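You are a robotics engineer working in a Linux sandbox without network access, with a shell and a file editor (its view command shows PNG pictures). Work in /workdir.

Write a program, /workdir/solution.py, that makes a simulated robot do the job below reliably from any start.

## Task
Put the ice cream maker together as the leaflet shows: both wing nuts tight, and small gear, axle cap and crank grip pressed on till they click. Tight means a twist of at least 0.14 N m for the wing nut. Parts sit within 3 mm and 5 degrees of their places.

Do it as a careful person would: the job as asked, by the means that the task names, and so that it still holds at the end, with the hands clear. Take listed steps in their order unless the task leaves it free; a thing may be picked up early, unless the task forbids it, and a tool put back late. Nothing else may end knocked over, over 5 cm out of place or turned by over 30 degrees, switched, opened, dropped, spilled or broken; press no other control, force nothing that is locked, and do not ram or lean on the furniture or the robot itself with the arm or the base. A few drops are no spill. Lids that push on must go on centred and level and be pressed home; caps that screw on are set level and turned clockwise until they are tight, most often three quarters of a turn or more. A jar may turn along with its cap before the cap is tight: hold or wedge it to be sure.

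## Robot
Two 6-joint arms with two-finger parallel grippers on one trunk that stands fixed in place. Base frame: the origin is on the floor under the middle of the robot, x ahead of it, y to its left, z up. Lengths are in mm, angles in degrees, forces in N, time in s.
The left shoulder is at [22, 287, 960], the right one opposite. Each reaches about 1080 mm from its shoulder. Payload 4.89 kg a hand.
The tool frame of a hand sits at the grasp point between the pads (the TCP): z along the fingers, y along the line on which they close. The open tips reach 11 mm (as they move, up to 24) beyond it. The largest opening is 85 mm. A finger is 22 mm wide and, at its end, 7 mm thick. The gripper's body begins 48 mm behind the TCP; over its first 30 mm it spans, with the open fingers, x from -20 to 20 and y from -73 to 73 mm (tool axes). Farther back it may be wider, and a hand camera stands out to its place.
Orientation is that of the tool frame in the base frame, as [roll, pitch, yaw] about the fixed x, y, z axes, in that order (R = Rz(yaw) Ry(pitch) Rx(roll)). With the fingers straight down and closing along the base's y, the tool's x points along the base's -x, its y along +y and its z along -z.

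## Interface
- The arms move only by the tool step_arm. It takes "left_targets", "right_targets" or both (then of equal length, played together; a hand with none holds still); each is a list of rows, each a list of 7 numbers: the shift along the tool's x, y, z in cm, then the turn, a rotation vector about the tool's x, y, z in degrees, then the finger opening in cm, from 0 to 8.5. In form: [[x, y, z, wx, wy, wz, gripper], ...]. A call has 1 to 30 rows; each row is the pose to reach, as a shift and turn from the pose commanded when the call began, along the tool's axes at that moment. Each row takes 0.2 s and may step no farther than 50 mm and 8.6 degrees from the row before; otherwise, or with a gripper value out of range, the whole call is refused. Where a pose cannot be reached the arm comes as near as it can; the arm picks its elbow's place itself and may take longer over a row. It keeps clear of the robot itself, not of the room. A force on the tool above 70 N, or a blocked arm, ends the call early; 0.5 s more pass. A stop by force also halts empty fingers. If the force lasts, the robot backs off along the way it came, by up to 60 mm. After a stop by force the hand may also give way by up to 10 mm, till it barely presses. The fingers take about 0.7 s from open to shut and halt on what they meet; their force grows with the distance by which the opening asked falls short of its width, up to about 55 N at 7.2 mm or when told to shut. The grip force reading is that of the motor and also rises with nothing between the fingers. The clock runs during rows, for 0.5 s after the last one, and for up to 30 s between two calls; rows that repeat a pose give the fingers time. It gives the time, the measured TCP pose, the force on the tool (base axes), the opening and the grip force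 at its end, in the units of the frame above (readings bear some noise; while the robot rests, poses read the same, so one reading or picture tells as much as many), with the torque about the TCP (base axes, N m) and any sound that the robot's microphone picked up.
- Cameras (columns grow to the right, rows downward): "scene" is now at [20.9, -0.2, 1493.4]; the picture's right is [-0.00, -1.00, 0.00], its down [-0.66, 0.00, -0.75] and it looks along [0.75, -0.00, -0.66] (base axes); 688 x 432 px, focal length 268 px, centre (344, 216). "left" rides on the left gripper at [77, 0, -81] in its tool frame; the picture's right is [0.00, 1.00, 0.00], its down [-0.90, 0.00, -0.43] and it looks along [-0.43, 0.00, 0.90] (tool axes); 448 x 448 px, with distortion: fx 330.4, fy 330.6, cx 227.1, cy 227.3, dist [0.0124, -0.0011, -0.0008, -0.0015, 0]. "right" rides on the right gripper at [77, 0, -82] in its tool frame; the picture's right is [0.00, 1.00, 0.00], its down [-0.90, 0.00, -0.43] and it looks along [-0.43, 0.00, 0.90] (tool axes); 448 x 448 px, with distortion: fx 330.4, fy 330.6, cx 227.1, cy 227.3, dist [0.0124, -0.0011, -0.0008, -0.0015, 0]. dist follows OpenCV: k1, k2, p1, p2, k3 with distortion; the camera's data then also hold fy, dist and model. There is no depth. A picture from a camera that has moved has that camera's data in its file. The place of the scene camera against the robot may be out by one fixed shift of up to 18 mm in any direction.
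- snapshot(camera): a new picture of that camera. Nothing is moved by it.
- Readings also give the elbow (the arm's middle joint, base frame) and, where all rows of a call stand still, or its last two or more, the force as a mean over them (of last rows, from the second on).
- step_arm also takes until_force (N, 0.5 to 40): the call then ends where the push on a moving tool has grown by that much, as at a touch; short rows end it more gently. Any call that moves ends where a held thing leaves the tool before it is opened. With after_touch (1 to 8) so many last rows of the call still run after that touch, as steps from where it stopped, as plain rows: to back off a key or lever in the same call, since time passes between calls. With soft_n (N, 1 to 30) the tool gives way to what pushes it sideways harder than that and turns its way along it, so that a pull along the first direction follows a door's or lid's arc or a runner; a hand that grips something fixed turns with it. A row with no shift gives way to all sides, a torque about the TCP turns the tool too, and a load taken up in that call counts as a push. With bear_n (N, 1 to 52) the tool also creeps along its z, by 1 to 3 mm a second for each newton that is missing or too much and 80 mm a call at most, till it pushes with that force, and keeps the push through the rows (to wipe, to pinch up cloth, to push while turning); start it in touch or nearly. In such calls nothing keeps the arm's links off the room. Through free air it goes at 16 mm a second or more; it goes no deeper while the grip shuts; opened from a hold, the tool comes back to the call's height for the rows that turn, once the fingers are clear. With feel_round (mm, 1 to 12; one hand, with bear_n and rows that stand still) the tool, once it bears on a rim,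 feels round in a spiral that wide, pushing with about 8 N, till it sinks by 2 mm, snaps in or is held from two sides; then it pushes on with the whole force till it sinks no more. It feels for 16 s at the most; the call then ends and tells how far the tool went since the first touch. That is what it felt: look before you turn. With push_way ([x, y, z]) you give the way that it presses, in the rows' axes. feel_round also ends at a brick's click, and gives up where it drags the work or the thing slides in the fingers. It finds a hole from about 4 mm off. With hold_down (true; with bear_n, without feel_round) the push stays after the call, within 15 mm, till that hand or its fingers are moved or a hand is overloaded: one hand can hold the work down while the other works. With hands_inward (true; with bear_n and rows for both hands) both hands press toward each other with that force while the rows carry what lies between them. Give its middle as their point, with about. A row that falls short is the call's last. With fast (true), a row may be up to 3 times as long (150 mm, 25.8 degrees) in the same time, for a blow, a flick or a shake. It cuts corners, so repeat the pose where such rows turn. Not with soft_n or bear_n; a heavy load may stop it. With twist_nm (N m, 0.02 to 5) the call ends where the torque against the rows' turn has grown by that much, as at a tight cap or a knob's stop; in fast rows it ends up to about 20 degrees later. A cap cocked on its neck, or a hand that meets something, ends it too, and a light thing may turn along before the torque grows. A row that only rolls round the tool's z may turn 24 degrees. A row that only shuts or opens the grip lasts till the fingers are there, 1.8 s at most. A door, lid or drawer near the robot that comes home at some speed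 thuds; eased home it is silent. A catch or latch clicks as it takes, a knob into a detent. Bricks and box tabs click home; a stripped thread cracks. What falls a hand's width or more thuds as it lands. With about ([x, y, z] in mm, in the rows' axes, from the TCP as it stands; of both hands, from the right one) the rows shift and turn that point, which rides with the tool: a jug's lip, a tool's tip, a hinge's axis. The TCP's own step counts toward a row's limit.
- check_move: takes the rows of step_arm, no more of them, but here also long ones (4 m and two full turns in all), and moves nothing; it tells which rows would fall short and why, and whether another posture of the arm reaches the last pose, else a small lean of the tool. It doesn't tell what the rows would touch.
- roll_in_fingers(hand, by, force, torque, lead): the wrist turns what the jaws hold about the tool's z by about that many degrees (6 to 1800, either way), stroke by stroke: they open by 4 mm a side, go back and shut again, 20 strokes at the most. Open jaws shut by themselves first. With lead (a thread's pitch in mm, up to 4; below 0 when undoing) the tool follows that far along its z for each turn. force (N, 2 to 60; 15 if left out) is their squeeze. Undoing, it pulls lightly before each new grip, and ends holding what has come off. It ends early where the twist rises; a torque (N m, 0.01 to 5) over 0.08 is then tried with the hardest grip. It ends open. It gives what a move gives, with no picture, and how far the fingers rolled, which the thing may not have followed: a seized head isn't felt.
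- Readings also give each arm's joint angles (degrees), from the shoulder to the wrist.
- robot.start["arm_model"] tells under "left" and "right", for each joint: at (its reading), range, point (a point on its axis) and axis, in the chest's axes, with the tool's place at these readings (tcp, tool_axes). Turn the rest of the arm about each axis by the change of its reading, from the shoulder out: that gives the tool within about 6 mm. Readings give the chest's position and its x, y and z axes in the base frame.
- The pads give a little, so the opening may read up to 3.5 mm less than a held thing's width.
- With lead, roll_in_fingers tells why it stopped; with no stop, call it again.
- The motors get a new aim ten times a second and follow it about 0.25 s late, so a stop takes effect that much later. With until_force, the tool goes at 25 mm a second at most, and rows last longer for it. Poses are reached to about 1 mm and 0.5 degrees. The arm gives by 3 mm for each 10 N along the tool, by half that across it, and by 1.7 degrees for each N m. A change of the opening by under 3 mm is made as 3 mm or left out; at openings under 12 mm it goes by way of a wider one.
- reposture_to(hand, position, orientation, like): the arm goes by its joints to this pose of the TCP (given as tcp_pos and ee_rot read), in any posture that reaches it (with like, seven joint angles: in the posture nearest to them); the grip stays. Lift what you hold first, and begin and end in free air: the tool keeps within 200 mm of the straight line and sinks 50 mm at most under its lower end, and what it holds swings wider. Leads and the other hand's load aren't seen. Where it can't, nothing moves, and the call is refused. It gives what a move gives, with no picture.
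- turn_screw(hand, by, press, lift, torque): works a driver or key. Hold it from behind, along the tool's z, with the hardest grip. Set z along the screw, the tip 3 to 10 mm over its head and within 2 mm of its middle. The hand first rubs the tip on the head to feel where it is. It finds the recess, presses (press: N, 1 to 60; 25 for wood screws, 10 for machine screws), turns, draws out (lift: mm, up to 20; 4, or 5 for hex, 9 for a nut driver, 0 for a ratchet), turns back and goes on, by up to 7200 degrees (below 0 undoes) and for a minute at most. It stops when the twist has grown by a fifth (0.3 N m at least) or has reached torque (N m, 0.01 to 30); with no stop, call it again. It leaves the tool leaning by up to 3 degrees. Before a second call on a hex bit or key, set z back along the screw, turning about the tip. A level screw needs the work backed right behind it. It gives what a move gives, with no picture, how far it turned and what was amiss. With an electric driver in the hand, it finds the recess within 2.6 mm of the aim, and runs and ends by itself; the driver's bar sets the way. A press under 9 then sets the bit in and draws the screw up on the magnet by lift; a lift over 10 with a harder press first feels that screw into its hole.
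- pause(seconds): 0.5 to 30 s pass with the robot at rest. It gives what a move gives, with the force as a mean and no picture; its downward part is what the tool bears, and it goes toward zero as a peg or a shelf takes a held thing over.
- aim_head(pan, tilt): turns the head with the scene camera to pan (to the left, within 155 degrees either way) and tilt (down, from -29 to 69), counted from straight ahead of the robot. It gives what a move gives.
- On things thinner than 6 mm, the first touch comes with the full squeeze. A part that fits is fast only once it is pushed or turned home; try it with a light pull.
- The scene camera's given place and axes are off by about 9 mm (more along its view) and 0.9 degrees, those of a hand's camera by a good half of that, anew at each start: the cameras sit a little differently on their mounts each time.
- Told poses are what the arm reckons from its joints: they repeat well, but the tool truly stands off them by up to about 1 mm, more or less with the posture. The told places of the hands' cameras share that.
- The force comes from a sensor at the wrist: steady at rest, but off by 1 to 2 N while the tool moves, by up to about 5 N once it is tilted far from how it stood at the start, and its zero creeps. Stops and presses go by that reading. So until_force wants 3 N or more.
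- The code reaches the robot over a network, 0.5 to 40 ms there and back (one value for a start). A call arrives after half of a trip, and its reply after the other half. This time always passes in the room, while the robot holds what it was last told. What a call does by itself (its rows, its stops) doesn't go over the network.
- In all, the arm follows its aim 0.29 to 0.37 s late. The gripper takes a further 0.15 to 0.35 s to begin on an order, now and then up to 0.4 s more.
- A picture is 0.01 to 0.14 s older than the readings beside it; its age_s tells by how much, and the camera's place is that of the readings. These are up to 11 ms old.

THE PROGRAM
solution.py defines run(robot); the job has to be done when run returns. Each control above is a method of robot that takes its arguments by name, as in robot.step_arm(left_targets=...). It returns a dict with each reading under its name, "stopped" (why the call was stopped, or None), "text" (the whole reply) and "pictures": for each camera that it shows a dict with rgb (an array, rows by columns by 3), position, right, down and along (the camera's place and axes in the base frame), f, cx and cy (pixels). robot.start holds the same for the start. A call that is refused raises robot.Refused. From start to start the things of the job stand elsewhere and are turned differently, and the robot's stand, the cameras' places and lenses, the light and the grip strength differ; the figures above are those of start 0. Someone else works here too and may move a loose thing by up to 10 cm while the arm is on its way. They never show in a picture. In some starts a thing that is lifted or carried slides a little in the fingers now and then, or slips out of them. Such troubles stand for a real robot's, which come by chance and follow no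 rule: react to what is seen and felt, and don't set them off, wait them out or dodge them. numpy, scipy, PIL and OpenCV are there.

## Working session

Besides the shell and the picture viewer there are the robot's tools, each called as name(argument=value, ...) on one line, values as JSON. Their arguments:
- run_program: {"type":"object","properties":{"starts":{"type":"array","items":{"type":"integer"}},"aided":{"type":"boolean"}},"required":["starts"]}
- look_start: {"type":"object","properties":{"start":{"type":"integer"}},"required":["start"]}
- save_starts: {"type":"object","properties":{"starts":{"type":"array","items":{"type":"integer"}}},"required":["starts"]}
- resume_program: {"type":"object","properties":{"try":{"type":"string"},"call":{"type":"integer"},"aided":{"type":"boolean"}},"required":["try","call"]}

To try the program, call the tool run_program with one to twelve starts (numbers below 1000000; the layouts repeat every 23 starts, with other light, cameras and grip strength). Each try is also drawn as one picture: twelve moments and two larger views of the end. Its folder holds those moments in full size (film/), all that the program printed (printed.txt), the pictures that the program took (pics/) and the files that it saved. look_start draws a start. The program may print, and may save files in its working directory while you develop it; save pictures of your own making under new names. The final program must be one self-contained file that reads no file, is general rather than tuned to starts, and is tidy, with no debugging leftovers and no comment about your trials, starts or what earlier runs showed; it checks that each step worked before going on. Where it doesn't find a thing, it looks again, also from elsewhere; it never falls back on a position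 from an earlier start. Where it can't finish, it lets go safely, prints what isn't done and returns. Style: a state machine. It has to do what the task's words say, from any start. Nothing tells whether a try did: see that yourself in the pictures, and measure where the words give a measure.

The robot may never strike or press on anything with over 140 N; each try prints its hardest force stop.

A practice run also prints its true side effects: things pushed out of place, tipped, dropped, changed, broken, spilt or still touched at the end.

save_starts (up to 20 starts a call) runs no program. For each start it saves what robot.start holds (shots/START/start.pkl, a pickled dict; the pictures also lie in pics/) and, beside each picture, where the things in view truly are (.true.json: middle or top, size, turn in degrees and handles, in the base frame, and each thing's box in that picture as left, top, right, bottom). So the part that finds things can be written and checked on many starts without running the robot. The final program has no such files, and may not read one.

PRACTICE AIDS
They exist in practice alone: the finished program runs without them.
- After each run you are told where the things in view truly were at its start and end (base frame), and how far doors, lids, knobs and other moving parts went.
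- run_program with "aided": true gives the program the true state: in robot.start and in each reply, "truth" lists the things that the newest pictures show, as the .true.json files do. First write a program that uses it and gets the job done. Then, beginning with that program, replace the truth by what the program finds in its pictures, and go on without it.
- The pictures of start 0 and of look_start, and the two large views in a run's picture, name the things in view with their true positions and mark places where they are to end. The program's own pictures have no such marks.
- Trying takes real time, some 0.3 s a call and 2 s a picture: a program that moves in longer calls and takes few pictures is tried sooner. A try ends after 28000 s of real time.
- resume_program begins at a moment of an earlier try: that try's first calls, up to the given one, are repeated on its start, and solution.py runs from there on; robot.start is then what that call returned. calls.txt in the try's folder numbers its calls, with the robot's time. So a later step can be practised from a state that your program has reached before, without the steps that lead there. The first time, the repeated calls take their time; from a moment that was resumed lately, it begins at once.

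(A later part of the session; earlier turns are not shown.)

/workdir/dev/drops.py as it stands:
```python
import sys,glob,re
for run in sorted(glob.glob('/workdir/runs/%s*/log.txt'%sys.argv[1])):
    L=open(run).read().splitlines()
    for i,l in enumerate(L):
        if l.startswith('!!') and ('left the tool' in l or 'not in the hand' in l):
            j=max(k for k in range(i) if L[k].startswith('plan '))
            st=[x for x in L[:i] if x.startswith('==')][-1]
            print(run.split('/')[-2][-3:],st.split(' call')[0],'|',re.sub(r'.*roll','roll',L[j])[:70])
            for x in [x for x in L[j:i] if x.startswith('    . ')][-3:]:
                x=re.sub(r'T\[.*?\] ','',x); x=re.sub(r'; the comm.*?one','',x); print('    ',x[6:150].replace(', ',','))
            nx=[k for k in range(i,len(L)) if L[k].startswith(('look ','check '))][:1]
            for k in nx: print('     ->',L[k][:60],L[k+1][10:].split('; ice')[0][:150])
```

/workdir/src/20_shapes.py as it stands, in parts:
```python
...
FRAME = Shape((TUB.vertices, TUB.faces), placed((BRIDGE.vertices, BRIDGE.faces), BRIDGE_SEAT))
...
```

run_program(starts=[139,154,163,164,169,170,171,172,173,174,175,176], aided=true)

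```text
start 139: the program ran to its end; ended at 1522 s after 702 calls; force stops 0; side effects: none; picture: runs/028_start139/film.png
truly, at the start (base frame, mm): cream can middle [811.0, 177.0, 798.0], turned 73.0 degrees; dasher middle [725.0, 170.0, 820.0], turned -90.0 degrees; can cover middle [718.0, 411.0, 770.0], turned 102.0 degrees; gear bridge middle [890.0, -309.0, 782.0], turned -33.0 degrees; flanged bush middle [869.0, 402.0, 767.0], turned -23.0 degrees; wheel spacer middle [742.0, 280.0, 763.0], turned -176.0 degrees; crank wheel middle [690.0, -46.0, 774.0], turned 83.0 degrees; wing nut middle [693.0, 73.0, 766.0], turned -154.0 degrees; wing nut middle [651.0, 323.0, 766.0], turned -54.0 degrees; small gear middle [745.0, -290.0, 764.0], turned -90.0 degrees; axle cap middle [680.0, -285.0, 767.0], turned -90.0 degrees; crank grip middle [734.0, -227.0, 770.0], turned -55.0 degrees
truly, at the end (base frame, mm): cream can middle [843.0, -21.0, 810.0], turned 110.0 degrees; dasher middle [843.0, -21.0, 835.0], turned 89.0 degrees; can cover middle [843.0, -21.0, 854.0], turned 179.0 degrees; gear bridge middle [865.0, -22.0, 886.0], turned -90.0 degrees; flanged bush middle [844.0, -21.0, 876.0], turned -23.0 degrees; wheel spacer middle [900.0, -22.0, 880.0], turned -84.0 degrees; crank wheel middle [900.0, -22.0, 900.0], turned -91.0 degrees; wing nut middle [843.0, 52.0, 885.0], turned 173.0 degrees; wing nut middle [843.0, -95.0, 885.0], turned -168.0 degrees; small gear middle [843.0, -21.0, 890.0], turned 162.0 degrees; axle cap middle [900.0, -22.0, 904.0], turned 88.0 degrees; crank grip middle [931.0, -22.0, 913.0], turned -139.0 degrees
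truly, parts that move: kitchen scale tare button slides from 0 (shut) to 2 (open) mm: -0 at the start, -0 to -0 on the way, -0 at the end
setbacks 6 cpu 375 ["Trouble('the move was cut short: stopped in row 1 (left han", "Trouble('the part is not where it was')", "Trouble('the move was cut short: stopped in row 3 (left han", "Trouble('the part is not where it was')", "Trouble('the part is not where it was')", "Trouble('the part is not where it was')"]

start 154: the program ran to its end; ended at 1123 s after 516 calls; force stops 0; side effects: none; picture: runs/028_start154/film.png
truly, at the start (base frame, mm): cream can middle [926.0, 116.0, 798.0], turned 75.0 degrees; dasher middle [725.0, 120.0, 820.0], turned -90.0 degrees; can cover middle [898.0, 232.0, 770.0], turned 96.0 degrees; gear bridge middle [863.0, -388.0, 783.0], turned 129.0 degrees; flanged bush middle [792.0, 217.0, 767.0], turned -180.0 degrees; wheel spacer middle [878.0, 313.0, 763.0], turned 66.0 degrees; crank wheel middle [764.0, -200.0, 774.0], turned 163.0 degrees; wing nut middle [760.0, 89.0, 766.0], turned 76.0 degrees; wing nut middle [648.0, 341.0, 766.0], turned -179.0 degrees; small gear middle [784.0, -418.0, 764.0], turned -26.0 degrees; axle cap middle [680.0, -335.0, 767.0], turned -90.0 degrees; crank grip middle [727.0, -340.0, 770.0], turned -124.0 degrees; ice cream maker work board middle [790.0, -50.0, 774.0], turned -90.0 degrees; ice cream maker tub middle [840.0, -50.0, 824.0], turned -90.0 degrees
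truly, at the end (base frame, mm): cream can middle [841.0, -53.0, 810.0], turned 60.0 degrees; dasher middle [841.0, -53.0, 835.0], turned 87.0 degrees; can cover middle [841.0, -53.0, 854.0], turned 126.0 degrees; gear bridge middle [863.0, -55.0, 886.0], turned -93.0 degrees; flanged bush middle [842.0, -53.0, 876.0], turned -75.0 degrees; wheel spacer middle [898.0, -56.0, 880.0], turned 131.0 degrees; crank wheel middle [898.0, -56.0, 900.0], turned -95.0 degrees; wing nut middle [839.0, -126.0, 885.0], turned 106.0 degrees; wing nut middle [844.0, 20.0, 885.0], turned -174.0 degrees; small gear middle [841.0, -53.0, 890.0], turned -20.0 degrees; crank grip middle [928.0, -59.0, 913.0], turned -62.0 degrees
truly, parts that move: kitchen scale tare button slides from 0 (shut) to 2 (open) mm: -0 at the start, -0 to -0 on the way, -0 at the end
setbacks 1 cpu 149 ["Trouble('the move was cut short: stopped in row 3 (left han"]

start 163: the program ran to its end; ended at 1038 s after 480 calls; force stops 0; side effects: none; picture: runs/028_start163/film.png
truly, at the start (base frame, mm): cream can middle [920.0, 70.0, 798.0], turned -90.0 degrees; dasher middle [775.0, 70.0, 820.0], turned -90.0 degrees; can cover middle [920.0, 190.0, 770.0], turned -90.0 degrees; gear bridge middle [931.0, -354.0, 786.0], turned 103.0 degrees; flanged bush middle [897.0, 278.0, 767.0], turned -171.0 degrees; wheel spacer middle [800.0, 315.0, 763.0], turned 24.0 degrees; crank wheel middle [765.0, -280.0, 774.0], turned -90.0 degrees; wing nut middle [730.0, 109.0, 766.0], turned -151.0 degrees; wing nut middle [664.0, 291.0, 756.0], turned 34.0 degrees; small gear middle [812.0, -361.0, 764.0], turned -62.0 degrees; axle cap middle [730.0, -385.0, 767.0], turned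 -90.0 degrees; crank grip middle [760.0, -455.0, 777.0], turned -90.0 degrees
truly, at the end (base frame, mm): cream can middle [890.0, -100.0, 810.0], turned -67.0 degrees; dasher middle [890.0, -100.0, 835.0], turned -89.0 degrees; can cover middle [890.0, -100.0, 854.0], turned -53.0 degrees; gear bridge middle [911.0, -99.0, 886.0], turned -89.0 degrees; flanged bush middle [890.0, -100.0, 876.0], turned -112.0 degrees; wheel spacer middle [947.0, -99.0, 880.0], turned 60.0 degrees; crank wheel middle [947.0, -99.0, 900.0], turned -89.0 degrees; wing nut middle [889.0, -26.0, 885.0], turned -22.0 degrees; wing nut middle [890.0, -173.0, 885.0], turned 145.0 degrees; small gear middle [890.0, -100.0, 890.0], turned -161.0 degrees; crank grip middle [978.0, -98.0, 913.0], turned -180.0 degrees
truly, parts that move: kitchen scale tare button slides from 0 (shut) to 2 (open) mm: -0 at the start, -0 to -0 on the way, -0 at the end
setbacks 0 cpu 129 []

start 164: the program ran to its end; ended at 1303 s after 603 calls; force stops 0; side effects: none; picture: runs/028_start164/film.png
truly, at the start (base frame, mm): cream can middle [920.0, 120.0, 798.0], turned -90.0 degrees; dasher middle [775.0, 120.0, 820.0], turned -90.0 degrees; can cover middle [920.0, 240.0, 770.0], turned -90.0 degrees; gear bridge middle [947.0, -343.0, 782.0], turned -152.0 degrees; flanged bush middle [812.0, 394.0, 761.0], turned 2.0 degrees; wheel spacer middle [897.0, 345.0, 763.0], turned 112.0 degrees; crank wheel middle [751.0, -245.0, 774.0], turned 61.0 degrees; wing nut middle [739.0, 96.0, 766.0], turned -26.0 degrees; wing nut middle [680.0, 163.0, 759.0], turned 117.0 degrees; small gear middle [888.0, -433.0, 764.0], turned -129.0 degrees; axle cap middle [730.0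, -335.0, 767.0], turned -90.0 degrees; crank grip middle [764.0, -394.0, 770.0], turned -54.0 degrees
truly, at the end (base frame, mm): cream can middle [891.0, -48.0, 810.0], turned -59.0 degrees; dasher middle [891.0, -48.0, 835.0], turned -91.0 degrees; can cover middle [892.0, -48.0, 854.0], turned -59.0 degrees; gear bridge middle [913.0, -48.0, 886.0], turned -90.0 degrees; flanged bush middle [891.0, -48.0, 876.0], turned 99.0 degrees; wheel spacer middle [948.0, -48.0, 880.0], turned 157.0 degrees; crank wheel middle [948.0, -48.0, 900.0], turned -87.0 degrees; wing nut middle [891.0, -122.0, 885.0], turned -112.0 degrees; wing nut middle [891.0, 25.0, 885.0], turned -76.0 degrees; small gear middle [891.0, -48.0, 890.0], turned -128.0 degrees; crank grip middle [979.0, -46.0, 913.0], turned -141.0 degrees
truly, parts that move: kitchen scale tare button slides from 0 (shut) to 2 (open) mm: -0 at the start, -0 to -0 on the way, -0 at the end
setbacks 6 cpu 238 ["Trouble('the move was cut short: stopped in row 4 (left han", "Trouble('the part is not in the hand')", "Trouble('the part has moved')", "Trouble('the part is not where it was')", "Trouble('the move was cut short: stopped in row 16 (left ha", "Trouble('the part sits badly in the hand')"]

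start 169: the program ran to its end; ended at 1132 s after 502 calls; force stops 0; side effects: none; picture: runs/028_start169/film.png
truly, at the start (base frame, mm): cream can middle [964.0, 231.0, 798.0], turned 69.0 degrees; dasher middle [775.0, 220.0, 820.0], turned -90.0 degrees; can cover middle [827.0, 473.0, 769.0], turned 179.0 degrees; gear bridge middle [952.0, -245.0, 781.0], turned -163.0 degrees; flanged bush middle [887.0, 338.0, 767.0], turned -13.0 degrees; wheel spacer middle [931.0, 379.0, 763.0], turned 44.0 degrees; crank wheel middle [738.0, -1.0, 774.0], turned 121.0 degrees; wing nut middle [826.0, 204.0, 766.0], turned -111.0 degrees; wing nut middle [681.0, 417.0, 758.0], turned -80.0 degrees; small gear middle [887.0, -332.0, 764.0], turned 109.0 degrees; axle cap middle [714.0, -216.0, 767.0], turned -14.0 degrees; crank grip middle [771.0, -268.0, 770.0], turned -46.0 degrees
truly, at the end (base frame, mm): cream can middle [891.0, 49.0, 810.0], turned 64.0 degrees; dasher middle [892.0, 50.0, 835.0], turned 88.0 degrees; can cover middle [892.0, 50.0, 854.0], turned 95.0 degrees; gear bridge middle [913.0, 49.0, 886.0], turned -93.0 degrees; flanged bush middle [892.0, 50.0, 876.0], turned -34.0 degrees; crank wheel middle [948.0, 47.0, 900.0], turned -92.0 degrees; wing nut middle [895.0, 123.0, 885.0], turned -57.0 degrees; wing nut middle [888.0, -24.0, 885.0], turned 61.0 degrees; small gear middle [892.0, 50.0, 890.0], turned 88.0 degrees; axle cap middle [948.0, 47.0, 904.0], turned 61.0 degrees; crank grip middle [979.0, 46.0, 913.0], turned -143.0 degrees
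truly, parts that move: white tart box right front ear turns from 90 (shut) to 0 (open) degrees: -0 at the start, -0 to -0 on the way, -0 at the end; white tart box right side turns from 90 (shut) to 0 (open) degrees: 0 at the start, 0 to 0 on the way, 0 at the end; kitchen scale tare button slides from 0 (shut) to 2 (open) mm: -0 at the start, -0 to -0 on the way, -0 at the end
setbacks 0 cpu 145 []

start 170: the program ran to its end; ended at 1178 s after 560 calls; force stops 0; side effects: none; picture: runs/028_start170/film.png
truly, at the start (base frame, mm): cream can middle [812.0, 108.0, 798.0], turned -102.0 degrees; dasher middle [725.0, 120.0, 820.0], turned -90.0 degrees; can cover middle [891.0, 293.0, 770.0], turned 45.0 degrees; gear bridge middle [880.0, -255.0, 787.0], turned -145.0 degrees; flanged bush middle [770.0, 268.0, 767.0], turned 149.0 degrees; wheel spacer middle [721.0, 397.0, 754.0], turned 13.0 degrees; crank wheel middle [686.0, -204.0, 774.0], turned -99.0 degrees; wing nut middle [920.0, 158.0, 766.0], turned -173.0 degrees; wing nut middle [673.0, 335.0, 766.0], turned -63.0 degrees; small gear middle [777.0, -402.0, 764.0], turned 116.0 degrees; axle cap middle [680.0, -335.0, 767.0], turned -90.0 degrees; crank grip middle [728.0, -324.0, 770.0], turned 30.0 degrees; ice cream maker work board middle [790.0, -50.0, 774.0], turned -90.0 degrees; ice cream maker tub middle [840.0, -50.0, 824.0], turned -90.0 degrees
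truly, at the end (base frame, mm): cream can middle [841.0, -51.0, 810.0], turned -45.0 degrees; dasher middle [841.0, -52.0, 835.0], turned 87.0 degrees; can cover middle [841.0, -52.0, 854.0], turned 136.0 degrees; gear bridge middle [862.0, -53.0, 886.0], turned -93.0 degrees; flanged bush middle [841.0, -52.0, 876.0], turned -100.0 degrees; wheel spacer middle [898.0, -55.0, 880.0], turned 63.0 degrees; crank wheel middle [897.0, -55.0, 900.0], turned -92.0 degrees; wing nut middle [838.0, -125.0, 885.0], turned -22.0 degrees; wing nut middle [844.0, 22.0, 885.0], turned -9.0 degrees; small gear middle [841.0, -52.0, 890.0], turned 123.0 degrees; axle cap middle [898.0, -55.0, 904.0], turned 71.0 degrees; crank grip middle [928.0, -56.0, 913.0], turned 121.0 degrees
truly, parts that move: kitchen scale tare button slides from 0 (shut) to 2 (open) mm: -0 at the start, -0 to -0 on the way, -0 at the end
setbacks 3 cpu 173 ["Trouble('the part has moved')", "Trouble('the part is not where it was')", "Trouble('the part is not where it was')"]

start 171: the program ran to its end; ended at 1203 s after 545 calls; force stops 0; side effects: none; picture: runs/028_start171/film.png
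truly, at the start (base frame, mm): cream can middle [932.0, 305.0, 798.0], turned -83.0 degrees; dasher middle [725.0, 270.0, 820.0], turned -90.0 degrees; can cover middle [852.0, 484.0, 770.0], turned -10.0 degrees; gear bridge middle [887.0, -142.0, 786.0], turned -25.0 degrees; wheel spacer middle [756.0, 476.0, 763.0], turned -176.0 degrees; crank wheel middle [694.0, -38.0, 774.0], turned -105.0 degrees; wing nut middle [950.0, 393.0, 757.0], turned -17.0 degrees; wing nut middle [651.0, 443.0, 766.0], turned 83.0 degrees; small gear middle [840.0, -271.0, 764.0], turned -18.0 degrees; axle cap middle [666.0, -124.0, 767.0], turned -35.0 degrees; crank grip middle [709.0, -221.0, 770.0], turned -94.0 degrees; ice cream maker work board middle [790.0, 100.0, 774.0], turned -90.0 degrees; ice cream maker tub middle [840.0, 100.0, 824.0], turned -90.0 degrees
truly, at the end (base frame, mm): cream can middle [839.0, 100.0, 810.0], turned -88.0 degrees; dasher middle [839.0, 101.0, 835.0], turned 89.0 degrees; can cover middle [840.0, 101.0, 854.0], turned -9.0 degrees; gear bridge middle [861.0, 100.0, 886.0], turned -91.0 degrees; flanged bush middle [840.0, 101.0, 876.0], turned -69.0 degrees; crank wheel middle [896.0, 100.0, 900.0], turned -91.0 degrees; wing nut middle [838.0, 27.0, 885.0], turned -54.0 degrees; wing nut middle [841.0, 174.0, 885.0], turned -98.0 degrees; small gear middle [840.0, 101.0, 890.0], turned -127.0 degrees; axle cap middle [897.0, 100.0, 904.0], turned -30.0 degrees; crank grip middle [927.0, 99.0, 913.0], turned -110.0 degrees
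truly, parts that move: kitchen scale tare button slides from 0 (shut) to 2 (open) mm: -0 at the start, -0 to -0 on the way, -0 at the end
setbacks 2 cpu 206 ["Trouble('the part is not in the hand')", "Trouble('the part is not where it was')"]

start 172: the program ran to its end; ended at 1223 s after 572 calls; force stops 0; side effects: none; picture: runs/028_start172/film.png
truly, at the start (base frame, mm): cream can middle [920.0, 220.0, 798.0], turned -90.0 degrees; dasher middle [775.0, 220.0, 820.0], turned -90.0 degrees; can cover middle [912.0, 444.0, 770.0], turned -161.0 degrees; gear bridge middle [911.0, -180.0, 786.0], turned -90.0 degrees; flanged bush middle [924.0, 335.0, 767.0], turned -174.0 degrees; wheel spacer middle [819.0, 374.0, 763.0], turned -173.0 degrees; crank wheel middle [785.0, -120.0, 774.0], turned 78.0 degrees; wing nut middle [809.0, 235.0, 766.0], turned 36.0 degrees; wing nut middle [745.0, 450.0, 766.0], turned -4.0 degrees; small gear middle [821.0, -265.0, 764.0], turned -123.0 degrees; axle cap middle [721.0, -272.0, 767.0], turned -90.0 degrees; crank grip middle [768.0, -294.0, 770.0], turned 148.0 degrees; ice cream maker tub middle [890.0, 50.0, 824.0], turned -90.0 degrees; ice cream maker work board middle [840.0, 50.0, 774.0], turned -90.0 degrees
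truly, at the end (base frame, mm): cream can middle [895.0, 45.0, 810.0], turned -72.0 degrees; dasher middle [895.0, 45.0, 835.0], turned 85.0 degrees; can cover middle [896.0, 45.0, 854.0], turned -133.0 degrees; gear bridge middle [917.0, 43.0, 886.0], turned -94.0 degrees; flanged bush middle [896.0, 45.0, 876.0], turned -158.0 degrees; crank wheel middle [951.0, 40.0, 900.0], turned -96.0 degrees; wing nut middle [889.0, -28.0, 885.0], turned -71.0 degrees; wing nut middle [900.0, 118.0, 885.0], turned -71.0 degrees; small gear middle [895.0, 45.0, 890.0], turned 158.0 degrees; axle cap middle [952.0, 40.0, 904.0], turned -43.0 degrees; crank grip middle [982.0, 37.0, 913.0], turned 148.0 degrees
truly, parts that move: kitchen scale tare button slides from 0 (shut) to 2 (open) mm: -0 at the start, -0 to -0 on the way, -0 at the end
setbacks 1 cpu 141 ["Trouble('the part is not in the hand')"]

start 173: the program ran to its end; ended at 1291 s after 596 calls; force stops 0; side effects: none; picture: runs/028_start173/film.png
truly, at the start (base frame, mm): cream can middle [920.0, 170.0, 798.0], turned -90.0 degrees; dasher middle [775.0, 170.0, 820.0], turned -90.0 degrees; can cover middle [920.0, 290.0, 770.0], turned -90.0 degrees; gear bridge middle [916.0, -319.0, 783.0], turned -116.0 degrees; wheel spacer middle [823.0, 394.0, 763.0], turned 37.0 degrees; crank wheel middle [730.0, -130.0, 774.0], turned -133.0 degrees; wing nut middle [1009.0, 225.0, 757.0], turned 1.0 degrees; wing nut middle [723.0, 260.0, 766.0], turned 165.0 degrees; small gear middle [811.0, -303.0, 764.0], turned 149.0 degrees; axle cap middle [711.0, -231.0, 767.0], turned -133.0 degrees; crank grip middle [760.0, -355.0, 777.0], turned -90.0 degrees; ice cream maker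 work board middle [840.0, 0.0, 774.0], turned -90.0 degrees; ice cream maker tub middle [890.0, 0.0, 824.0], turned -90.0 degrees
truly, at the end (base frame, mm): cream can middle [890.0, 1.0, 810.0], turned -76.0 degrees; dasher middle [890.0, 1.0, 835.0], turned 89.0 degrees; can cover middle [891.0, 1.0, 854.0], turned -58.0 degrees; gear bridge middle [912.0, 0.0, 886.0], turned -91.0 degrees; flanged bush middle [891.0, 1.0, 876.0], turned 50.0 degrees; crank wheel middle [947.0, 0.0, 900.0], turned -90.0 degrees; wing nut middle [889.0, -73.0, 885.0], turned -47.0 degrees; wing nut middle [892.0, 74.0, 885.0], turned -90.0 degrees; small gear middle [890.0, 1.0, 890.0], turned 89.0 degrees; crank grip middle [978.0, -1.0, 913.0], turned 136.0 degrees
truly, parts that move: salad spinner crank turns from 0 (shut) to 360 (open) degrees: 0 at the start, 0 to 0 on the way, 0 at the end; kitchen scale tare button slides from 0 (shut) to 2 (open) mm: -0 at the start, -0 to -0 on the way, -0 at the end
setbacks 3 cpu 165 ["Trouble('the move was cut short: stopped in row 14 (right h", "Trouble('the part has moved')", "Trouble('the part is not where it was')"]

start 174: the program ran to its end; ended at 974 s after 474 calls; force stops 0; side effects: none; picture: runs/028_start174/film.png
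truly, at the start (base frame, mm): cream can middle [938.0, 321.0, 798.0], turned 114.0 degrees; dasher middle [725.0, 270.0, 820.0], turned -90.0 degrees; can cover middle [865.0, 501.0, 770.0], turned 92.0 degrees; gear bridge middle [824.0, -231.0, 783.0], turned 88.0 degrees; flanged bush middle [739.0, 403.0, 767.0], turned -73.0 degrees; wheel spacer middle [788.0, 532.0, 754.0], turned 66.0 degrees; crank wheel middle [691.0, -83.0, 774.0], turned 141.0 degrees; wing nut middle [688.0, 308.0, 766.0], turned -164.0 degrees; wing nut middle [655.0, 424.0, 766.0], turned 140.0 degrees; small gear middle [944.0, -167.0, 763.0], turned -5.0 degrees; axle cap middle [680.0, -185.0, 767.0], turned -90.0 degrees; crank grip middle [689.0, 23.0, 770.0], turned 35.0 degrees; ice cream maker work board middle [790.0, 100.0, 774.0], turned -90.0 degrees; ice cream maker tub middle [840.0, 100.0, 824.0], turned -90.0 degrees
truly, at the end (base frame, mm): cream can middle [841.0, 99.0, 810.0], turned 100.0 degrees; dasher middle [841.0, 100.0, 835.0], turned 88.0 degrees; can cover middle [841.0, 100.0, 854.0], turned 88.0 degrees; gear bridge middle [863.0, 98.0, 886.0], turned -92.0 degrees; flanged bush middle [841.0, 100.0, 876.0], turned -69.0 degrees; wheel spacer middle [898.0, 97.0, 880.0], turned -25.0 degrees; crank wheel middle [898.0, 97.0, 900.0], turned -92.0 degrees; wing nut middle [843.0, 173.0, 885.0], turned 48.0 degrees; wing nut middle [839.0, 26.0, 885.0], turned 172.0 degrees; small gear middle [841.0, 100.0, 890.0], turned 16.0 degrees; axle cap middle [898.0, 97.0, 904.0], turned -84.0 degrees; crank grip middle [929.0, 96.0, 913.0], turned 107.0 degrees
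truly, parts that move: salad spinner crank turns from 0 (shut) to 360 (open) degrees: 0 at the start, 0 to 0 on the way, 0 at the end; kitchen scale tare button slides from 0 (shut) to 2 (open) mm: -0 at the start, -0 to -0 on the way, -0 at the end
setbacks 0 cpu 124 []

start 175: the program ran to its end; ended at 1185 s after 574 calls; force stops 0; side effects: none; picture: runs/028_start175/film.png
truly, at the start (base frame, mm): cream can middle [870.0, 270.0, 798.0], turned -90.0 degrees; dasher middle [725.0, 270.0, 820.0], turned -90.0 degrees; can cover middle [846.0, 401.0, 770.0], turned 92.0 degrees; gear bridge middle [896.0, -142.0, 786.0], turned -76.0 degrees; flanged bush middle [835.0, 478.0, 767.0], turned 86.0 degrees; wheel spacer middle [759.0, 417.0, 763.0], turned 139.0 degrees; crank wheel middle [688.0, -155.0, 774.0], turned 114.0 degrees; wing nut middle [729.0, 344.0, 766.0], turned 71.0 degrees; wing nut middle [628.0, 328.0, 760.0], turned 144.0 degrees; small gear middle [778.0, -266.0, 764.0], turned -33.0 degrees; axle cap middle [736.0, 155.0, 767.0], turned -20.0 degrees; crank grip middle [710.0, -255.0, 777.0], turned -90.0 degrees; ice cream maker tub middle [840.0, 100.0, 824.0], turned -90.0 degrees; ice cream maker work board middle [790.0, 100.0, 774.0], turned -90.0 degrees
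truly, at the end (base frame, mm): cream can middle [840.0, 102.0, 810.0], turned -77.0 degrees; can cover middle [841.0, 103.0, 854.0], turned 91.0 degrees; gear bridge middle [862.0, 102.0, 886.0], turned -90.0 degrees; crank wheel middle [897.0, 102.0, 900.0], turned -92.0 degrees; small gear middle [841.0, 103.0, 890.0], turned -121.0 degrees; crank grip middle [928.0, 101.0, 913.0], turned 50.0 degrees
truly, parts that move: kitchen scale tare button slides from 0 (shut) to 2 (open) mm: -0 at the start, -0 to -0 on the way, -0 at the end
setbacks 4 cpu 154 ["Trouble('the move was cut short: stopped in row 9 (left han", "Trouble('the move was cut short: stopped in row 13 (left ha", "Trouble('the move was cut short: stopped in row 9 (left han", "Trouble('the move was cut short: stopped in row 6 (left han"]

start 176: the program ran to its end; ended at 1136 s after 531 calls; force stops 0; side effects: none; picture: runs/028_start176/film.png
truly, at the start (base frame, mm): cream can middle [950.0, 277.0, 798.0], turned 11.0 degrees; dasher middle [775.0, 270.0, 820.0], turned -90.0 degrees; can cover middle [945.0, 408.0, 770.0], turned 154.0 degrees; gear bridge middle [940.0, -155.0, 786.0], turned 107.0 degrees; flanged bush middle [847.0, 393.0, 767.0], turned -76.0 degrees; wheel spacer middle [773.0, 440.0, 763.0], turned 25.0 degrees; crank wheel middle [765.0, -80.0, 774.0], turned -90.0 degrees; wing nut middle [836.0, 220.0, 766.0], turned -39.0 degrees; wing nut middle [701.0, 424.0, 766.0], turned -114.0 degrees; small gear middle [883.0, -265.0, 764.0], turned 84.0 degrees; axle cap middle [716.0, -160.0, 767.0], turned 81.0 degrees; crank grip middle [773.0, -184.0, 770.0], turned -43.0 degrees; ice cream maker tub middle [890.0, 100.0, 824.0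], turned -90.0 degrees; ice cream maker work board middle [840.0, 100.0, 774.0], turned -90.0 degrees
truly, at the end (base frame, mm): cream can middle [890.0, 100.0, 810.0], turned 2.0 degrees; dasher middle [891.0, 100.0, 835.0], turned 90.0 degrees; can cover middle [891.0, 100.0, 854.0], turned 157.0 degrees; gear bridge middle [912.0, 100.0, 886.0], turned -89.0 degrees; flanged bush middle [891.0, 100.0, 876.0], turned 19.0 degrees; wheel spacer middle [947.0, 100.0, 880.0], turned 165.0 degrees; crank wheel middle [947.0, 101.0, 900.0], turned -89.0 degrees; wing nut middle [890.0, 173.0, 885.0], turned -63.0 degrees; wing nut middle [891.0, 26.0, 885.0], turned 126.0 degrees; small gear middle [891.0, 100.0, 890.0], turned -18.0 degrees; axle cap middle [947.0, 101.0, 904.0], turned -178.0 degrees; crank grip middle [978.0, 101.0, 913.0], turned -123.0 degrees
truly, parts that move: kitchen scale tare button slides from 0 (shut) to 2 (open) mm: -0 at the start, -0 to -0 on the way, -0 at the end
setbacks 1 cpu 135 ["Trouble('the move was cut short: stopped in row 4 (right ha"]
```

```bash
cd /workdir
cp -r src /tmp/src_028; mkdir -p dev/keep && cp -r src dev/keep/src_028
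for r in runs/028_*; do echo "$r snaps $(grep -c 'heard: snap' $r/log.txt) pops $(grep -c 'pop' $r/log.txt) other: $(grep -o 'heard: [a-z ,]*' $r/log.txt | sort | uniq -c | tr '\n' ' ' | sed 's/  */ /g') twists $(grep -o 'stroke [0-9]* angle [-0-9.]* twist 0\.[0-9]*' $r/log.txt | awk '{print $2":"$6}' | tr '\n' ' ') lean $(grep 'screw lean' $r/log.txt | awk '{print $3}' | tr '\n' ' ')"; done; python3 dev/drops.py 028 | tail -30
```

```text
runs/028_start139 snaps 3 pops 0 other:  3 heard: snap 1 heard: thud  twists 12:0.23 12:0.24  lean 0.0 0.0 
runs/028_start154 snaps 3 pops 0 other:  3 heard: snap  twists 13:0.26 13:0.27  lean 1.0 0.0 
runs/028_start163 snaps 3 pops 0 other:  3 heard: snap  twists 12:0.23 12:0.23  lean 8.0 0.0 
runs/028_start164 snaps 3 pops 0 other:  3 heard: snap 1 heard: thud  twists 12:0.23 13:0.24  lean 8.0 2.0 
runs/028_start169 snaps 3 pops 0 other:  3 heard: snap  twists 12:0.26 13:0.3  lean 2.0 9.0 
runs/028_start170 snaps 3 pops 0 other:  3 heard: snap  twists 12:0.23 12:0.22  lean 1.0 0.0 
runs/028_start171 snaps 3 pops 0 other:  3 heard: snap  twists 13:0.25 12:0.25  lean 0.0 1.0 
runs/028_start172 snaps 3 pops 0 other:  3 heard: snap  twists 12:0.24 13:0.25  lean 2.0 8.0 
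runs/028_start173 snaps 3 pops 0 other:  3 heard: snap 1 heard: thud  twists 12:0.24 12:0.24  lean 5.0 5.0 
runs/028_start174 snaps 3 pops 0 other:  3 heard: snap  twists 13:0.28 12:0.22  lean 0.0 1.0 
runs/028_start175 snaps 3 pops 0 other:  3 heard: snap 4 heard: thud  twists 13:0.23 12:0.22  lean 0.0 1.0 
runs/028_start176 snaps 3 pops 0 other:  3 heard: snap  twists 12:0.22 13:0.22  lean 0.0 9.0 
173 == line_up right wing nut | roll 0 1.89 right w 14 lean 8.0 to None
     252 [574.2] r n4 {'until_force': 15} p[813.8,-219.7,799.8] F[0.0,0.6,-1.0] w14.0  
     253 [575.2] r n1  p[813.9,-220.0,820.3] F[-0.3,0.3,-0.7] w14.0  
     254 [578.5] r n21  p[882.9,-99.9,936.8] F[0.2,-0.4,0.1] w0.0 in row 14 (right hand): the held thing left the tool ['heard: thud']
     -> look 0.75 [ 878.7 -116.7  760.2] tilt 0.0 yaw 145.6 #60 wing nut [879.0, -117.0, 768.0] yaw 145.0 tilt 0 z [759.0, 777.0]
175 == line_up wheel spacer | roll 0 2.34 left w 24 lean 7.99 to None
     318 [693.7] l n4 {'until_force': 15} p[759.2,417.0,799.1] F[0.5,0.5,0.3] w23.4  
     319 [694.6] l n1  p[758.6,417.0,819.1] F[0.8,0.7,0.3] w23.4  
     320 [697.0] l n14  p[898.9,120.0,972.3] F[0.2,0.9,0.2] w0.0 in row 9 (left hand): the held thing left the tool ['heard: thud']
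     -> look 0.61 [900.  189.1 758.4] tilt 0.0 yaw -1.1 #76 wheel spacer [900.0, 189.0, 763.0] yaw 144.0 tilt 0 z [759.0, 768.0]
175 == line_up crank wheel | roll 0 1.19 left w 7.8 lean 16.02 to None
     398 [840.6] l n4 {'until_force': 15} p[664.4,-165.4,811.4] F[1.3,0.7,0.2] w8.0  
     399 [841.6] l n1  p[664.6,-165.7,831.6] F[0.9,1.4,0.2] w8.0  
     400 [844.6] l n18  p[795.5,-65.9,905.1] F[0.7,0.8,0.5] w0.0 in row 13 (left hand): the held thing left the tool ['heard: thud']
     -> look 1.01 [ 792.8 -114.9  758.9] tilt 0.5 yaw 136.3 #98 crank wheel [792.0, -116.0, 774.0] yaw 46.0 tilt 0 z [759.0, 789.0]
175 == line_up crank grip | roll -0 1.25 left w 22.6 lean 24.04 to None
     484 [1007.4] l n4 {'until_force': 15} p[710.6,-249.4,814.1] F[2.0,2.1,1.7] w22.4  
     485 [1008.3] l n1  p[710.5,-249.0,834.0] F[1.8,2.5,2.0] w22.4  
     486 [1010.4] l n15  p[892.4,9.1,947.0] F[1.5,2.2,2.5] w0.0 in row 9 (left hand): the held thing left the tool ['heard: thud']
     -> look 0.78 [872.2 -39.3 767.1] tilt 82.9 yaw 118.0 #126 crank grip [887.0, -32.0, 770.0] yaw -55.0 tilt 85 z [753.0, 787.0]
175 == line_up crank grip | roll -8 2.07 left w 22.6 lean 28.26 to None
     525 [1093.8] l n2  p[747.3,-110.0,786.0] F[2.5,2.8,2.6] w22.4  
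     526 [1095.2] l n4 {'until_force': 15} p[747.4,-109.9,800.0] F[1.7,2.2,2.5] w22.4  
     527 [1097.1] l n6  p[746.5,-109.2,950.1] F[1.8,2.1,2.3] w0.0 in row 6 (left hand): the held thing left the tool ['heard: thud']
     -> look 0.75 [754.8 -94.2 767.7] tilt 84.4 yaw 171.9 #140 crank grip [757.0, -77.0, 770.0] yaw 16.0 tilt 86 z [755.0, 784.0]
176 == line_up small gear | roll 0 3.17 right w 34.3 lean 23.99 to None
     381 [863.5] r n4 {'until_force': 15} p[883.9,-266.5,798.1] F[-0.8,1.2,1.1] w34.0  
     382 [864.4] r n1  p[883.6,-266.0,817.9] F[-0.1,1.0,1.0] w34.0  
     383 [865.9] r n16  p[914.4,-146.4,869.6] F[0.2,0.6,2.3] w0.0 in row 4 (right hand): the held thing left the tool 
     -> look 0.82 [ 894.4 -225.1  757.9] tilt 0.0 yaw 4.5 #86 small gear [894.0, -226.0, 764.0] yaw 58.0 tilt 0 z [759.0, 769.0]
```

View /workdir/runs/028_start175/film.png

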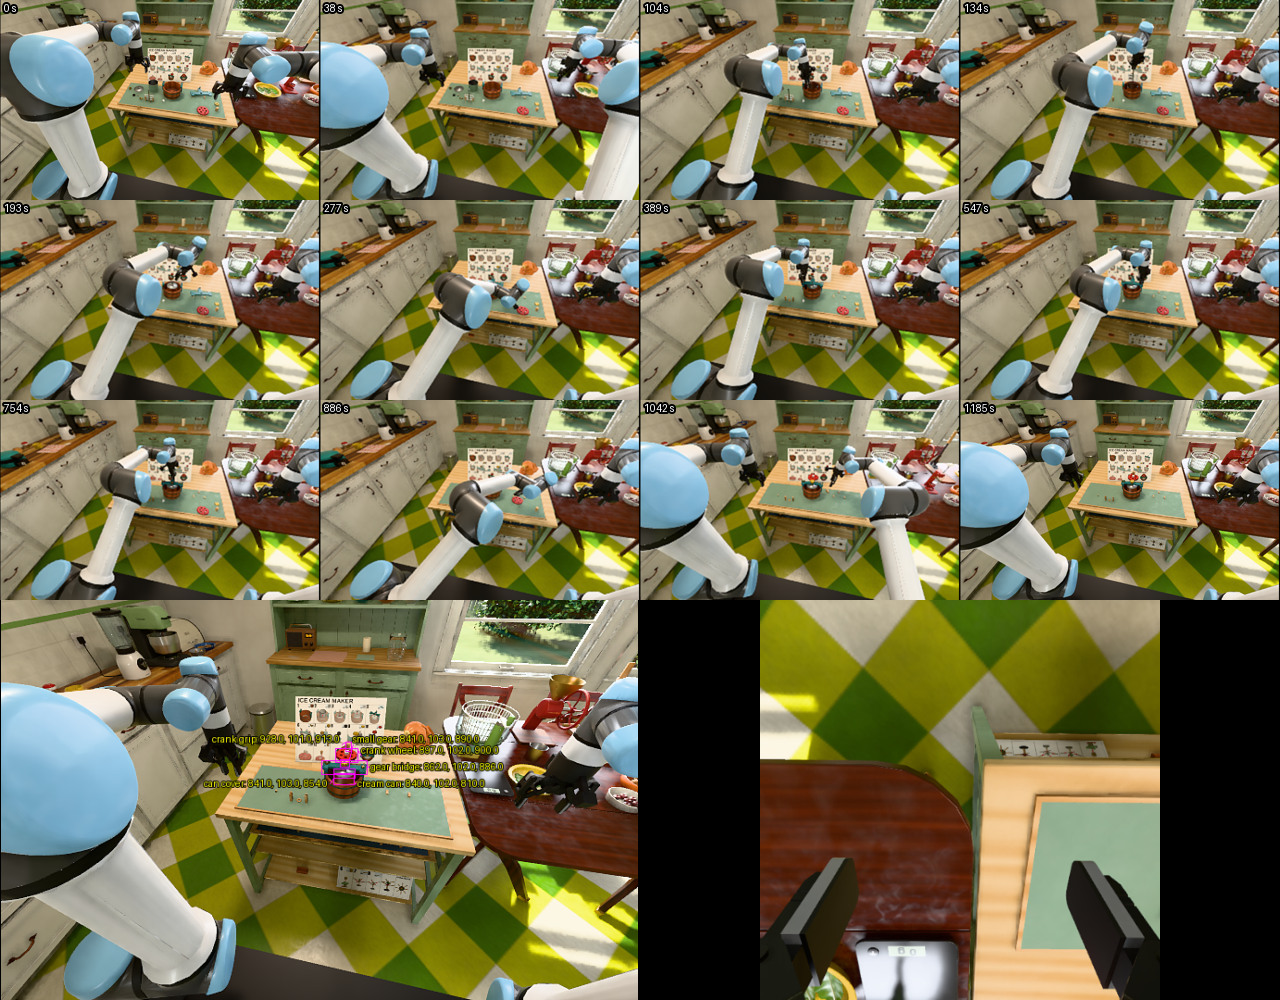

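```bash
cd /workdir && for s in 139 164; do echo "=== $s"; grep -n "TROUBLE\|^== \(seek\|survey\|get_bearings\)\|^found\|^look\|offer\|^board\|^ready" runs/028_start$s/log.txt | awk -F: '$1>40' | cut -c1-150 | awk '/TROUBLE/{p=7} p>0{print; p--}'; done; head -5 runs/028_start175/calls.txt; grep -c . runs/028_start175/calls.txt; grep -i "left the tool\|stopped" runs/028_start175/calls.txt | head -3
```

```text
=== 139
54:!! TROUBLE Trouble('the move was cut short: stopped in row 1 (left hand): the held thing left the tool; the commanded pose is now the measured one'
58:== seek cream can call 43 time 92.2
62:  offer can 0.78 0.6 [810. 177. 837.] [808.6 177.6 758.9] tilt 0.1 yaw 2.4 #2
63:  offer can 0.4 0.23 [964.  79. 828.] [960.6  78.3 785. ] tilt 83.5 yaw -34.1 #3
64:  offer can 0.78 0.6 [810. 177. 837.] [808.6 177.6 758.9] tilt 0.1 yaw 2.4 #4
65:  offer can 0.32 0.15 [746. 179. 837.] [795.3 186.3 810.3] tilt 88.4 yaw -63.0 #5
66:found can 0.78 [808.7 177.6 798. ] tilt 0.1 yaw 2.4 roll -0
266:!! TROUBLE Trouble('the part is not where it was')
269:== get_bearings left wing nut call 171 time 366.1
285:board [792.2 -21.8 758.7] tilt 0.0 yaw 0.6 leaflet [1030.9   58.1  749.7] tilt 0.0 yaw -1.0 0.29
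295:look 0.94 [700.1  44.  765.9] tilt 90.9 yaw -153.6 #42
301:ready 0.62 of 0.64 [ 0.2 -0.   0.2] tilt 0.7 yaw 0.0 #43
308:!! TROUBLE Trouble('the move was cut short: stopped in row 3 (left hand): the held thing left the tool; the commanded pose is now the measured one
313:== seek left wing nut call 216 time 446.6
318:  offer nut 0.91 0.61 [684.  44. 766.] [683.9  43.6 758.8] tilt 0.0 yaw 74.3 #44
319:  offer nut 0.56 0.38 [720. 112. 791.] [729.8 105.9 775.6] tilt 90.9 yaw -129.5 #45
320:  offer nut 0.48 0.31 [720. 174. 785.] [729.6 176.7 772.9] tilt 73.0 yaw -124.0 #46
321:  offer nut 0.56 0.39 [716. 108. 772.] [729.8 106.3 775.7] tilt 91.3 yaw -126.8 #47
322:  offer nut 0.49 0.33 [720. 168. 766.] [722.8 177.9 761.4] tilt 12.3 yaw 39.6 #48
336:!! TROUBLE Trouble('the part is not where it was')
339:== get_bearings left wing nut call 230 time 506.0
355:board [792.2 -22.  758.7] tilt 0.0 yaw 0.5 leaflet [1039.9   56.3  749.9] tilt 0.0 yaw 2.0 0.57
364:look 0.89 [683.9  43.5 759.1] tilt 0.0 yaw 74.6 #56
370:ready 0.57 of 0.61 [ 0.3 -0.   0. ] tilt 0.1 yaw 0.0 #57
456:== seek right wing nut call 323 time 703.5
461:  offer nut 0.44 0.28 [723. 178. 790.] [718.9 179.4 783.7] tilt 141.8 yaw 36.0 #67
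479:!! TROUBLE Trouble('the part is not where it was')
482:== get_bearings right wing nut call 338 time 766.3
498:board [792.2 -21.8 758.7] tilt 0.0 yaw 0.6 leaflet [1040.1   56.9  749.7] tilt 0.0 yaw 1.9 0.62
501:== seek right wing nut call 367 time 804.9
507:  offer nut 0.39 0.26 [724. 114. 798.] [728.3 121.1 776.5] tilt 113.5 yaw -39.7 #79
508:  offer nut 0.44 0.29 [722. 174. 780.] [730.3 173.  770.5] tilt 91.7 yaw -149.5 #80
509:  offer nut 0.5 0.33 [724. 108. 778.] [729.8 104.1 771.1] tilt 74.0 yaw -178.2 #81
526:!! TROUBLE Trouble('the part is not where it was')
528:== get_bearings right wing nut call 383 time 867.9
544:board [792.2 -21.8 758.7] tilt 0.0 yaw 0.6 leaflet [1040.4   56.8  749.7] tilt 0.0 yaw 2.0 0.59
547:== seek right wing nut call 412 time 910.5
552:  offer nut 0.36 0.24 [726. 112. 791.] [715.4 117.8 769.8] tilt 86.4 yaw 112.5 #91
553:  offer nut 0.31 0.2 [712. 182. 779.] [713.3 174.  780.2] tilt 118.5 yaw 118.4 #92
554:  offer nut 0.41 0.28 [726. 106. 772.] [719.4 109.3 780.9] tilt 73.8 yaw 141.9 #93
=== 164
248:!! TROUBLE Trouble('the move was cut short: stopped in row 4 (left hand): the held thing left the tool; the commanded pose is now the measured one
257:look 0.76 [680.1 163.1 750.1] tilt 0.0 yaw 116.8 #35
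263:ready 0.5 of 0.56 [ 0.1 -0.3 -0. ] tilt 0.2 yaw 1.4 #36
283:!! TROUBLE Trouble('the part is not in the hand')
354:== seek right wing nut call 225 time 496.7
358:  offer nut 0.86 0.58 [797. 267. 766.] [799.9 267.9 758.8] tilt 0.0 yaw 40.1 #46
359:  offer nut 0.39 0.28 [773. 149. 780.] [783.4 143.8 767.2] tilt 69.6 yaw -179.4 #47
360:  offer nut 0.37 0.21 [777.  89. 790.] [771.9  87.2 760. ] tilt 7.2 yaw 162.4 #48
361:  offer nut 0.42 0.26 [769. 155. 798.] [775.2 145.9 769.4] tilt 90.2 yaw -161.3 #49
362:  offer nut 0.5 0.28 [813. 277. 766.] [803.4 268.2 758.7] tilt 0.0 yaw 52.7 #50
382:!! TROUBLE Trouble('the part has moved')
390:look 0.01 [794.4 269.9 774.6] tilt 148.0 yaw -13.2 #58
392:!! TROUBLE Trouble('the part is not where it was')
395:== get_bearings right wing nut call 248 time 566.5
412:board [840.1 -50.3 758.8] tilt 0.0 yaw -0.0 leaflet [1112.4  -75.5  750.2] tilt 0.0 yaw 14.2 0.56
415:== seek right wing nut call 278 time 607.3
420:  offer nut 0.89 0.57 [870. 262. 766.] [869.6 263.3 758.8] tilt 0.0 yaw 59.5 #60
421:  offer nut 0.36 0.27 [772. 118. 770.] [763.5 121.  768. ] tilt 92.7 yaw 104.1 #61
422:  offer nut 0.52 0.27 [880. 278. 766.] [871.5 276.  765.6] tilt 90.2 yaw 20.9 #62
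563:!! TROUBLE Trouble('the move was cut short: stopped in row 16 (left hand): the held thing left the tool; the commanded pose is now the measured on
568:== seek flanged bush call 372 time 860.3
573:  offer bush 0.8 0.59 [ 741. -117.  771.] [ 743.1 -117.9  775.9] tilt 180.0 yaw 0.7 #86
574:  offer bush 0.35 0.33 [ 873. -225.  771.] [ 887.7 -227.9  768.5] tilt 42.5 yaw 13.7 #87
575:  offer bush 0.47 0.27 [ 725. -113.  771.] [ 735.9 -115.7  758.8] tilt 0.0 yaw 0.9 #88
576:  offer bush 0.36 0.28 [ 889. -221.  771.] [ 884.3 -239.1  773.7] tilt 117.4 yaw 167.5 #89
577:  offer bush 0.38 0.21 [ 737. -101.  771.] [ 741.4 -110.6  758.8] tilt 0.0 yaw 0.4 #90
862:!! TROUBLE Trouble('the part sits badly in the hand')
876:look 0.65 [ 773.5 -379.   759.4] tilt 0.0 yaw -1.7 #139
883:ready 0.49 of 0.39 [-0.3 -0.9  0. ] tilt 0.0 yaw -0.1 #140
1 2.4 s step_arm
2 4.6 s step_arm
3 4.6 s snapshot
4 6.9 s step_arm
5 6.9 s snapshot
574
```

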